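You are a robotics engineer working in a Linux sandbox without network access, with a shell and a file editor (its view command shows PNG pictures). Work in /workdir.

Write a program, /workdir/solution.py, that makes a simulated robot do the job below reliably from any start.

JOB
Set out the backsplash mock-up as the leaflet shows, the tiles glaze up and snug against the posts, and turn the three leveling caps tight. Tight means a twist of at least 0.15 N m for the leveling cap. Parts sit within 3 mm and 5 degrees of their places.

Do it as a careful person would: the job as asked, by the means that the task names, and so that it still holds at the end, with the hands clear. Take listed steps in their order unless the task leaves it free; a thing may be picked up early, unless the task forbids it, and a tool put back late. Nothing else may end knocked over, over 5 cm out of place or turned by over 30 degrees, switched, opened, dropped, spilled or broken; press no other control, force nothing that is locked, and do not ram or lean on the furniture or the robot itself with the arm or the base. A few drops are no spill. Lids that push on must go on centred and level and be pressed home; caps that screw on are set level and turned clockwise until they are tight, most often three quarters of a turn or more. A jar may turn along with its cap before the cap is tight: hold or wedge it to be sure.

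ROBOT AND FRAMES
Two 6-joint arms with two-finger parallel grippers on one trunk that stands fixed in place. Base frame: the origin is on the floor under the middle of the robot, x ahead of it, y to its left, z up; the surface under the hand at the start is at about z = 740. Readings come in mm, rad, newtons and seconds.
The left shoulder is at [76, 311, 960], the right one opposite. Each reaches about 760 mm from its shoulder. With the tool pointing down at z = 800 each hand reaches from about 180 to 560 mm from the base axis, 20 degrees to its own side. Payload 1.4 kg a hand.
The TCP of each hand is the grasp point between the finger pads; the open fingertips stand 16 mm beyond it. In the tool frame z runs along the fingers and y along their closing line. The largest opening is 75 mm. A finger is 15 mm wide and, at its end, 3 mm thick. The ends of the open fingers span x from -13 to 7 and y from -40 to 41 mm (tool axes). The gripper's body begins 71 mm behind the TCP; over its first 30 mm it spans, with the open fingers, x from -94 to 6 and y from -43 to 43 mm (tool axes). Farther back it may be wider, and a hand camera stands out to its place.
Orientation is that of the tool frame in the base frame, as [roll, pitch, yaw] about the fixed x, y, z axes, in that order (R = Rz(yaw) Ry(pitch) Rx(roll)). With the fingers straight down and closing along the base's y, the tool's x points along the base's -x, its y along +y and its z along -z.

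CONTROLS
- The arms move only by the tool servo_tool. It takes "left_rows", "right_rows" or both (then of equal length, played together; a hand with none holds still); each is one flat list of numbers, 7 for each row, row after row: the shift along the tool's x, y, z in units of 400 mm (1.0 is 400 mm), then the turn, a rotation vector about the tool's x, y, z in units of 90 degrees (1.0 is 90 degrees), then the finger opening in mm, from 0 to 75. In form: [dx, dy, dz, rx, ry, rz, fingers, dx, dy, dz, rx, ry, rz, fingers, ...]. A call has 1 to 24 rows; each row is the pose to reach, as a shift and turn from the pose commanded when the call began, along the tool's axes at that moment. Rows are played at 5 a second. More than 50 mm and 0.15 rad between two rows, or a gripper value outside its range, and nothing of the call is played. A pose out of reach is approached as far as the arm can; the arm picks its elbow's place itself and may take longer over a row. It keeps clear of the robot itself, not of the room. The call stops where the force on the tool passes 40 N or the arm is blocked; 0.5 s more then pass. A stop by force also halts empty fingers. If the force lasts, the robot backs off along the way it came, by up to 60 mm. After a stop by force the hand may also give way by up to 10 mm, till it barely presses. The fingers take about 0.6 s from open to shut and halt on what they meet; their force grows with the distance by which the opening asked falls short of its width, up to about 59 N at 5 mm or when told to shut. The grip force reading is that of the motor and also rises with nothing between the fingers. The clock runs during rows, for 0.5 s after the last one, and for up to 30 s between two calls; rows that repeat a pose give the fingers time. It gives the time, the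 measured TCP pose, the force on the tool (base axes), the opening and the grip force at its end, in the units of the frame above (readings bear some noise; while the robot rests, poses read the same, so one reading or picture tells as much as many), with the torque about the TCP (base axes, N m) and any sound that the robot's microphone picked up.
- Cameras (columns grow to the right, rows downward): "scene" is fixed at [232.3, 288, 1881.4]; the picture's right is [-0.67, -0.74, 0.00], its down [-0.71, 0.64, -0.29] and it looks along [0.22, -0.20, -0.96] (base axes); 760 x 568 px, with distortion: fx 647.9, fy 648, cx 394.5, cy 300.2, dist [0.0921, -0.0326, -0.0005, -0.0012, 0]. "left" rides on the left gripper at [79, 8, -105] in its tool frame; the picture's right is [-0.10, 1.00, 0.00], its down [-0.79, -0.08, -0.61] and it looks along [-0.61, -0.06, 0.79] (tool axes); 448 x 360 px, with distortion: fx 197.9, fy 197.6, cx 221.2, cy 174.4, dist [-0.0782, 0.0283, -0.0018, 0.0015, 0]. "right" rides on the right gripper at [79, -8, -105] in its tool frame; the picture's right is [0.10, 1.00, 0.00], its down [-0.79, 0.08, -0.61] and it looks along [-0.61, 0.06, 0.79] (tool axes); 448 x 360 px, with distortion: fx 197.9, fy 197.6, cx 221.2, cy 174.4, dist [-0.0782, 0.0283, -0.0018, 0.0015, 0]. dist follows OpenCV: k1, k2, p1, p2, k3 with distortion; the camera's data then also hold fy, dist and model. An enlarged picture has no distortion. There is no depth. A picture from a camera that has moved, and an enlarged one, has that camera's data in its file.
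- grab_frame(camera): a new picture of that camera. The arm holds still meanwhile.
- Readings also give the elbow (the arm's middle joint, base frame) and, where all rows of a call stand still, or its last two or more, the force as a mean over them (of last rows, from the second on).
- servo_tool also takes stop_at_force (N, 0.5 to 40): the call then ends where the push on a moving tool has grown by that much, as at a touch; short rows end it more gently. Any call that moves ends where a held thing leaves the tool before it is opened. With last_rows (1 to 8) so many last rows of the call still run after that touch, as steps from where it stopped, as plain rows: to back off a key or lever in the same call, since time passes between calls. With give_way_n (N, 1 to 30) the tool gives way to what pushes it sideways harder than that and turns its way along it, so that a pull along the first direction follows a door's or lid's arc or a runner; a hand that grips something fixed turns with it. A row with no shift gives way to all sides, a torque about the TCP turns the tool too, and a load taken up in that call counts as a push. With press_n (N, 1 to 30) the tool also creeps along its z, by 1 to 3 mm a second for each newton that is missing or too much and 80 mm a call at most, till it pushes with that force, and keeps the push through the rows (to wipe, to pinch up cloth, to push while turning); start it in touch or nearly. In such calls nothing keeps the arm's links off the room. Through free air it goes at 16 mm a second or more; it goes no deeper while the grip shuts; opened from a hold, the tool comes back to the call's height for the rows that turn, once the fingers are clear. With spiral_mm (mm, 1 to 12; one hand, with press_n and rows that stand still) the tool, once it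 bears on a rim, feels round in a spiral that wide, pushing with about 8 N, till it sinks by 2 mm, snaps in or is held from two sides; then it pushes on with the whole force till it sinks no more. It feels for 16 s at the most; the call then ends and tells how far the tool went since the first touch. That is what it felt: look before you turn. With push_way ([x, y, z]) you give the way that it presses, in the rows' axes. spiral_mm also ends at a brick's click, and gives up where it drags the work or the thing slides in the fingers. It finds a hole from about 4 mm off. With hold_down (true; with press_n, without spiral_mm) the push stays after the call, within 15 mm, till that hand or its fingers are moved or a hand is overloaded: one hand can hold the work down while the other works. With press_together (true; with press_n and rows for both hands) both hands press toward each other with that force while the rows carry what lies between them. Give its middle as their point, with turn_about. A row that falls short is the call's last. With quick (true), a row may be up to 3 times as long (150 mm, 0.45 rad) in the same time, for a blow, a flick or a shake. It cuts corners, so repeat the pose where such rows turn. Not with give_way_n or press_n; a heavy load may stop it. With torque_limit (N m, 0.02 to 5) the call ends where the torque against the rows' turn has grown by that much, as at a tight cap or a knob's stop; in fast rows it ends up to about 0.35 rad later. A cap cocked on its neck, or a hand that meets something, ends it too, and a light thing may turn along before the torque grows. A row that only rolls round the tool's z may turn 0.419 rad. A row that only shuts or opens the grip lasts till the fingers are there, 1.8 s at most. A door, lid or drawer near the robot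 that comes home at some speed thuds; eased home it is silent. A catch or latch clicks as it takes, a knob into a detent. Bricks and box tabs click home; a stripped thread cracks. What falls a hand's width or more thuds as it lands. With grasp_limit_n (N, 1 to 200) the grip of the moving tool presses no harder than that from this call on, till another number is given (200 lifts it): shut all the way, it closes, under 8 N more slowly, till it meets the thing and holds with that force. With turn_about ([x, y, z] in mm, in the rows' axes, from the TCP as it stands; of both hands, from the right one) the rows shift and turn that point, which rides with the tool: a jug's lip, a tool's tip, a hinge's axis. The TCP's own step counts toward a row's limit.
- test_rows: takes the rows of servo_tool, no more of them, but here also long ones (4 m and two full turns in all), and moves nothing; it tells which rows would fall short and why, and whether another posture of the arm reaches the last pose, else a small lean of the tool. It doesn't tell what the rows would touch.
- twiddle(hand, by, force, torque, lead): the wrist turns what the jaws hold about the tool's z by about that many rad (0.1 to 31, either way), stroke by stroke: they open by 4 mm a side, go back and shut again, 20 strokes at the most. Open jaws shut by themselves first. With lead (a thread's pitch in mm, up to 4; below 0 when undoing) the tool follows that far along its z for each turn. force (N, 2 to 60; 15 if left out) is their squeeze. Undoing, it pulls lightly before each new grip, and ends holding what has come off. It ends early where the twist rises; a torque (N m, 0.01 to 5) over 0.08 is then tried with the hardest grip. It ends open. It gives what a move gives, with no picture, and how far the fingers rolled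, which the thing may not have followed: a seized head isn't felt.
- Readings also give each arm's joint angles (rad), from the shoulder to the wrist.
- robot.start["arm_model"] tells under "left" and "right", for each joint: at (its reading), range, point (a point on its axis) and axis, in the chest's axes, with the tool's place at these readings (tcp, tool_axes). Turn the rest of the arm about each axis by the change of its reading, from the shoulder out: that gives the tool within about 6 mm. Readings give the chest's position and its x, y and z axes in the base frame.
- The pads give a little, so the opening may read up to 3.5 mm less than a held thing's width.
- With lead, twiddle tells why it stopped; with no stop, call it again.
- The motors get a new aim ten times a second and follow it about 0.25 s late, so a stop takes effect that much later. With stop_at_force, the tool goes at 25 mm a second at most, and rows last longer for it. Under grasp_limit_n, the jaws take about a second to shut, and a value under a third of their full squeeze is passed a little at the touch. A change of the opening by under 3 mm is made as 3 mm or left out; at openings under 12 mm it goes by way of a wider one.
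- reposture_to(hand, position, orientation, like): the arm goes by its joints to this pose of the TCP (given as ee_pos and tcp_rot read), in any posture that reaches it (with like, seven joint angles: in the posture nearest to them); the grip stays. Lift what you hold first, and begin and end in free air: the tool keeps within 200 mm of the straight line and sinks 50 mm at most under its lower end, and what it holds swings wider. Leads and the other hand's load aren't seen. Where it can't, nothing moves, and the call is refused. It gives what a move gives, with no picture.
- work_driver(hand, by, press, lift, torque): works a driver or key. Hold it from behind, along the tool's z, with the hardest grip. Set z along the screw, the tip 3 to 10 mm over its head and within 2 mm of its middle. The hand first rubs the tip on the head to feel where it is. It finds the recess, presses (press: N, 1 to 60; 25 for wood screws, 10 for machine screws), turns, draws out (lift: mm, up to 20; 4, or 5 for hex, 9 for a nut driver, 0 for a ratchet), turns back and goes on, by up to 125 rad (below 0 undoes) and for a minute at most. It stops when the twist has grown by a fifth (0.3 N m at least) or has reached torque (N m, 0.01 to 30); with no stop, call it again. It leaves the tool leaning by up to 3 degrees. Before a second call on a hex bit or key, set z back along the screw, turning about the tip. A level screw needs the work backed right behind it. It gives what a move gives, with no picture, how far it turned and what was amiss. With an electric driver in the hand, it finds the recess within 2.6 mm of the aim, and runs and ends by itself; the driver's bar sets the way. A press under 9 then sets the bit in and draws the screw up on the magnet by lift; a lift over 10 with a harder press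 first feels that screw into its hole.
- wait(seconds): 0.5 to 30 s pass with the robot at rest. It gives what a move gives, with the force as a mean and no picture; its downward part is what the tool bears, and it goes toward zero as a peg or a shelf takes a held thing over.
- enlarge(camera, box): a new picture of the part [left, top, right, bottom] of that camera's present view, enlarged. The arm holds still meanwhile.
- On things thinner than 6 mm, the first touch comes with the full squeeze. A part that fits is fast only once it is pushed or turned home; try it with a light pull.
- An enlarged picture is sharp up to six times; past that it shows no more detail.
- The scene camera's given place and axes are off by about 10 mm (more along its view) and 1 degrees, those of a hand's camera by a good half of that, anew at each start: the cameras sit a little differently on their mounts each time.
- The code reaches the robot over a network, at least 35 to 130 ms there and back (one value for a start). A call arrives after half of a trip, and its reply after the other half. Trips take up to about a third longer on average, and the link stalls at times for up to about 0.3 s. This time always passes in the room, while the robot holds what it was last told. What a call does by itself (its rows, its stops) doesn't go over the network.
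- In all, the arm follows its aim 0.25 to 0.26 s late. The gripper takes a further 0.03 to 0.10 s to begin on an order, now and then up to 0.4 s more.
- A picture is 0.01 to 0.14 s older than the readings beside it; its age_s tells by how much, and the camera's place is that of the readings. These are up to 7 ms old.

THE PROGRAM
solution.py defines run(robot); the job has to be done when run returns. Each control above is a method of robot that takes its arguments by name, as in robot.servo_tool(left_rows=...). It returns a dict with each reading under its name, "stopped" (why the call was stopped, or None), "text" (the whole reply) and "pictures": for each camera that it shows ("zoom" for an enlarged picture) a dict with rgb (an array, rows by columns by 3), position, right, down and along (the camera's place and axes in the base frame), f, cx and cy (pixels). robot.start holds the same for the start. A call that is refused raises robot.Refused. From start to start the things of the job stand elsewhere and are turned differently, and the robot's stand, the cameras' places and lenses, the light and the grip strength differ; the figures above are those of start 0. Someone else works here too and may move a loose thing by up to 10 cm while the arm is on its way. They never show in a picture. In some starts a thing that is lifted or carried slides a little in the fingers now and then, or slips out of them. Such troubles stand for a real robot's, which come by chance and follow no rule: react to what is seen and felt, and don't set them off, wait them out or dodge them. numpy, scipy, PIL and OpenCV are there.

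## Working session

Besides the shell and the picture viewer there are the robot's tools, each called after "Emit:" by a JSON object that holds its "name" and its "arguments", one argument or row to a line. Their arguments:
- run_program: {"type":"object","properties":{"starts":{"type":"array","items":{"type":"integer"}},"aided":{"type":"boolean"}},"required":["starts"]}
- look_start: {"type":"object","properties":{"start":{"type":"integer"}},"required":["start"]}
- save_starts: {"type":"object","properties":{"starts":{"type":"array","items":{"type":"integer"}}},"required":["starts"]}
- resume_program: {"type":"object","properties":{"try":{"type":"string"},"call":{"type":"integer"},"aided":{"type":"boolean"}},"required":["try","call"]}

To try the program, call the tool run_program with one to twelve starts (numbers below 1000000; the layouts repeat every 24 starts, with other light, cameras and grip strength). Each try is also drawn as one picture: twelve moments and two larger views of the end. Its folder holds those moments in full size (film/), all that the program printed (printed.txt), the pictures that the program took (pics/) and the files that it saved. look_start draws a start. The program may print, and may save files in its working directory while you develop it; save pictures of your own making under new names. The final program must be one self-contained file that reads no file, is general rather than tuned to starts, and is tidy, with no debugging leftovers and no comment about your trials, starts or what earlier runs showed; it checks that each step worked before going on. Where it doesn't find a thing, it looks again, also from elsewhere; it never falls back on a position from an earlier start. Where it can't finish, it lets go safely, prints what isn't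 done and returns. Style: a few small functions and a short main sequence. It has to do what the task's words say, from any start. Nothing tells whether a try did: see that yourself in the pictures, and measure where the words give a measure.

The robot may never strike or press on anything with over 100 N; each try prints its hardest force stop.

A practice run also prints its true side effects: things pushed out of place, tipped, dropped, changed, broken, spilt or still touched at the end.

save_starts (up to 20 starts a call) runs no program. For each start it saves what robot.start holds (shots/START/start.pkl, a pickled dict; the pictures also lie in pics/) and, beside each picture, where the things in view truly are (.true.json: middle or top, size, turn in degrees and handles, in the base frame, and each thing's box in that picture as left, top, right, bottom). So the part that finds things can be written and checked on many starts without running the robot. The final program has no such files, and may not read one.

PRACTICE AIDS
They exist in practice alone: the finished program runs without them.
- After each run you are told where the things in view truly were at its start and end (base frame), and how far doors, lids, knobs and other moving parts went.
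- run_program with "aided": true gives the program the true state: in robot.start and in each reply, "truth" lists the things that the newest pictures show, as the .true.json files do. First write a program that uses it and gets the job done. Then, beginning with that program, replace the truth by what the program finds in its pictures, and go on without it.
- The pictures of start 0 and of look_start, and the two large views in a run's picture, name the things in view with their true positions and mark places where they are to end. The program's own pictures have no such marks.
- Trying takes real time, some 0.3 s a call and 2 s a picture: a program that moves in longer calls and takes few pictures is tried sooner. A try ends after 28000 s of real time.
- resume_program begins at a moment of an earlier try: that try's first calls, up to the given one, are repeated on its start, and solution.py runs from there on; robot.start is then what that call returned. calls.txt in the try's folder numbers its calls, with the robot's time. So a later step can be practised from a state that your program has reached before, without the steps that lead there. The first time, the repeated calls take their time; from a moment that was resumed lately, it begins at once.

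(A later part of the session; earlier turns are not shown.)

View /workdir/dev/shift.png

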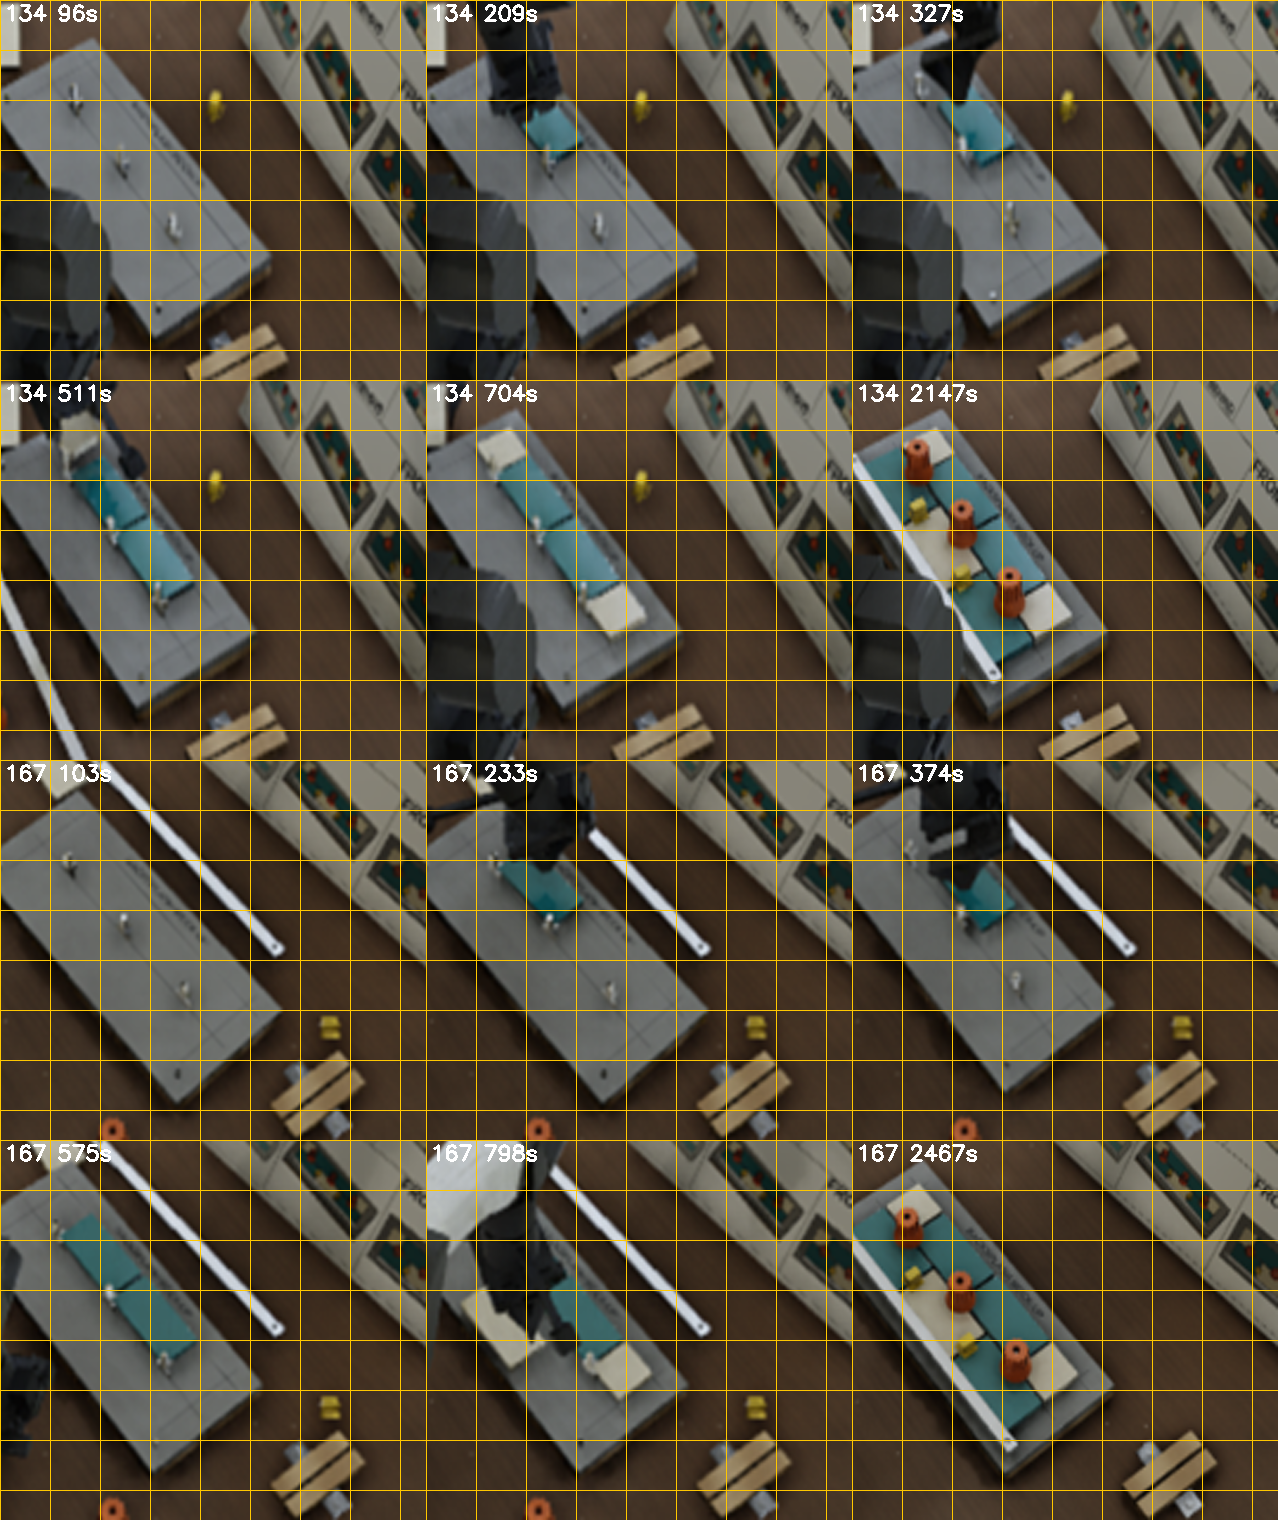

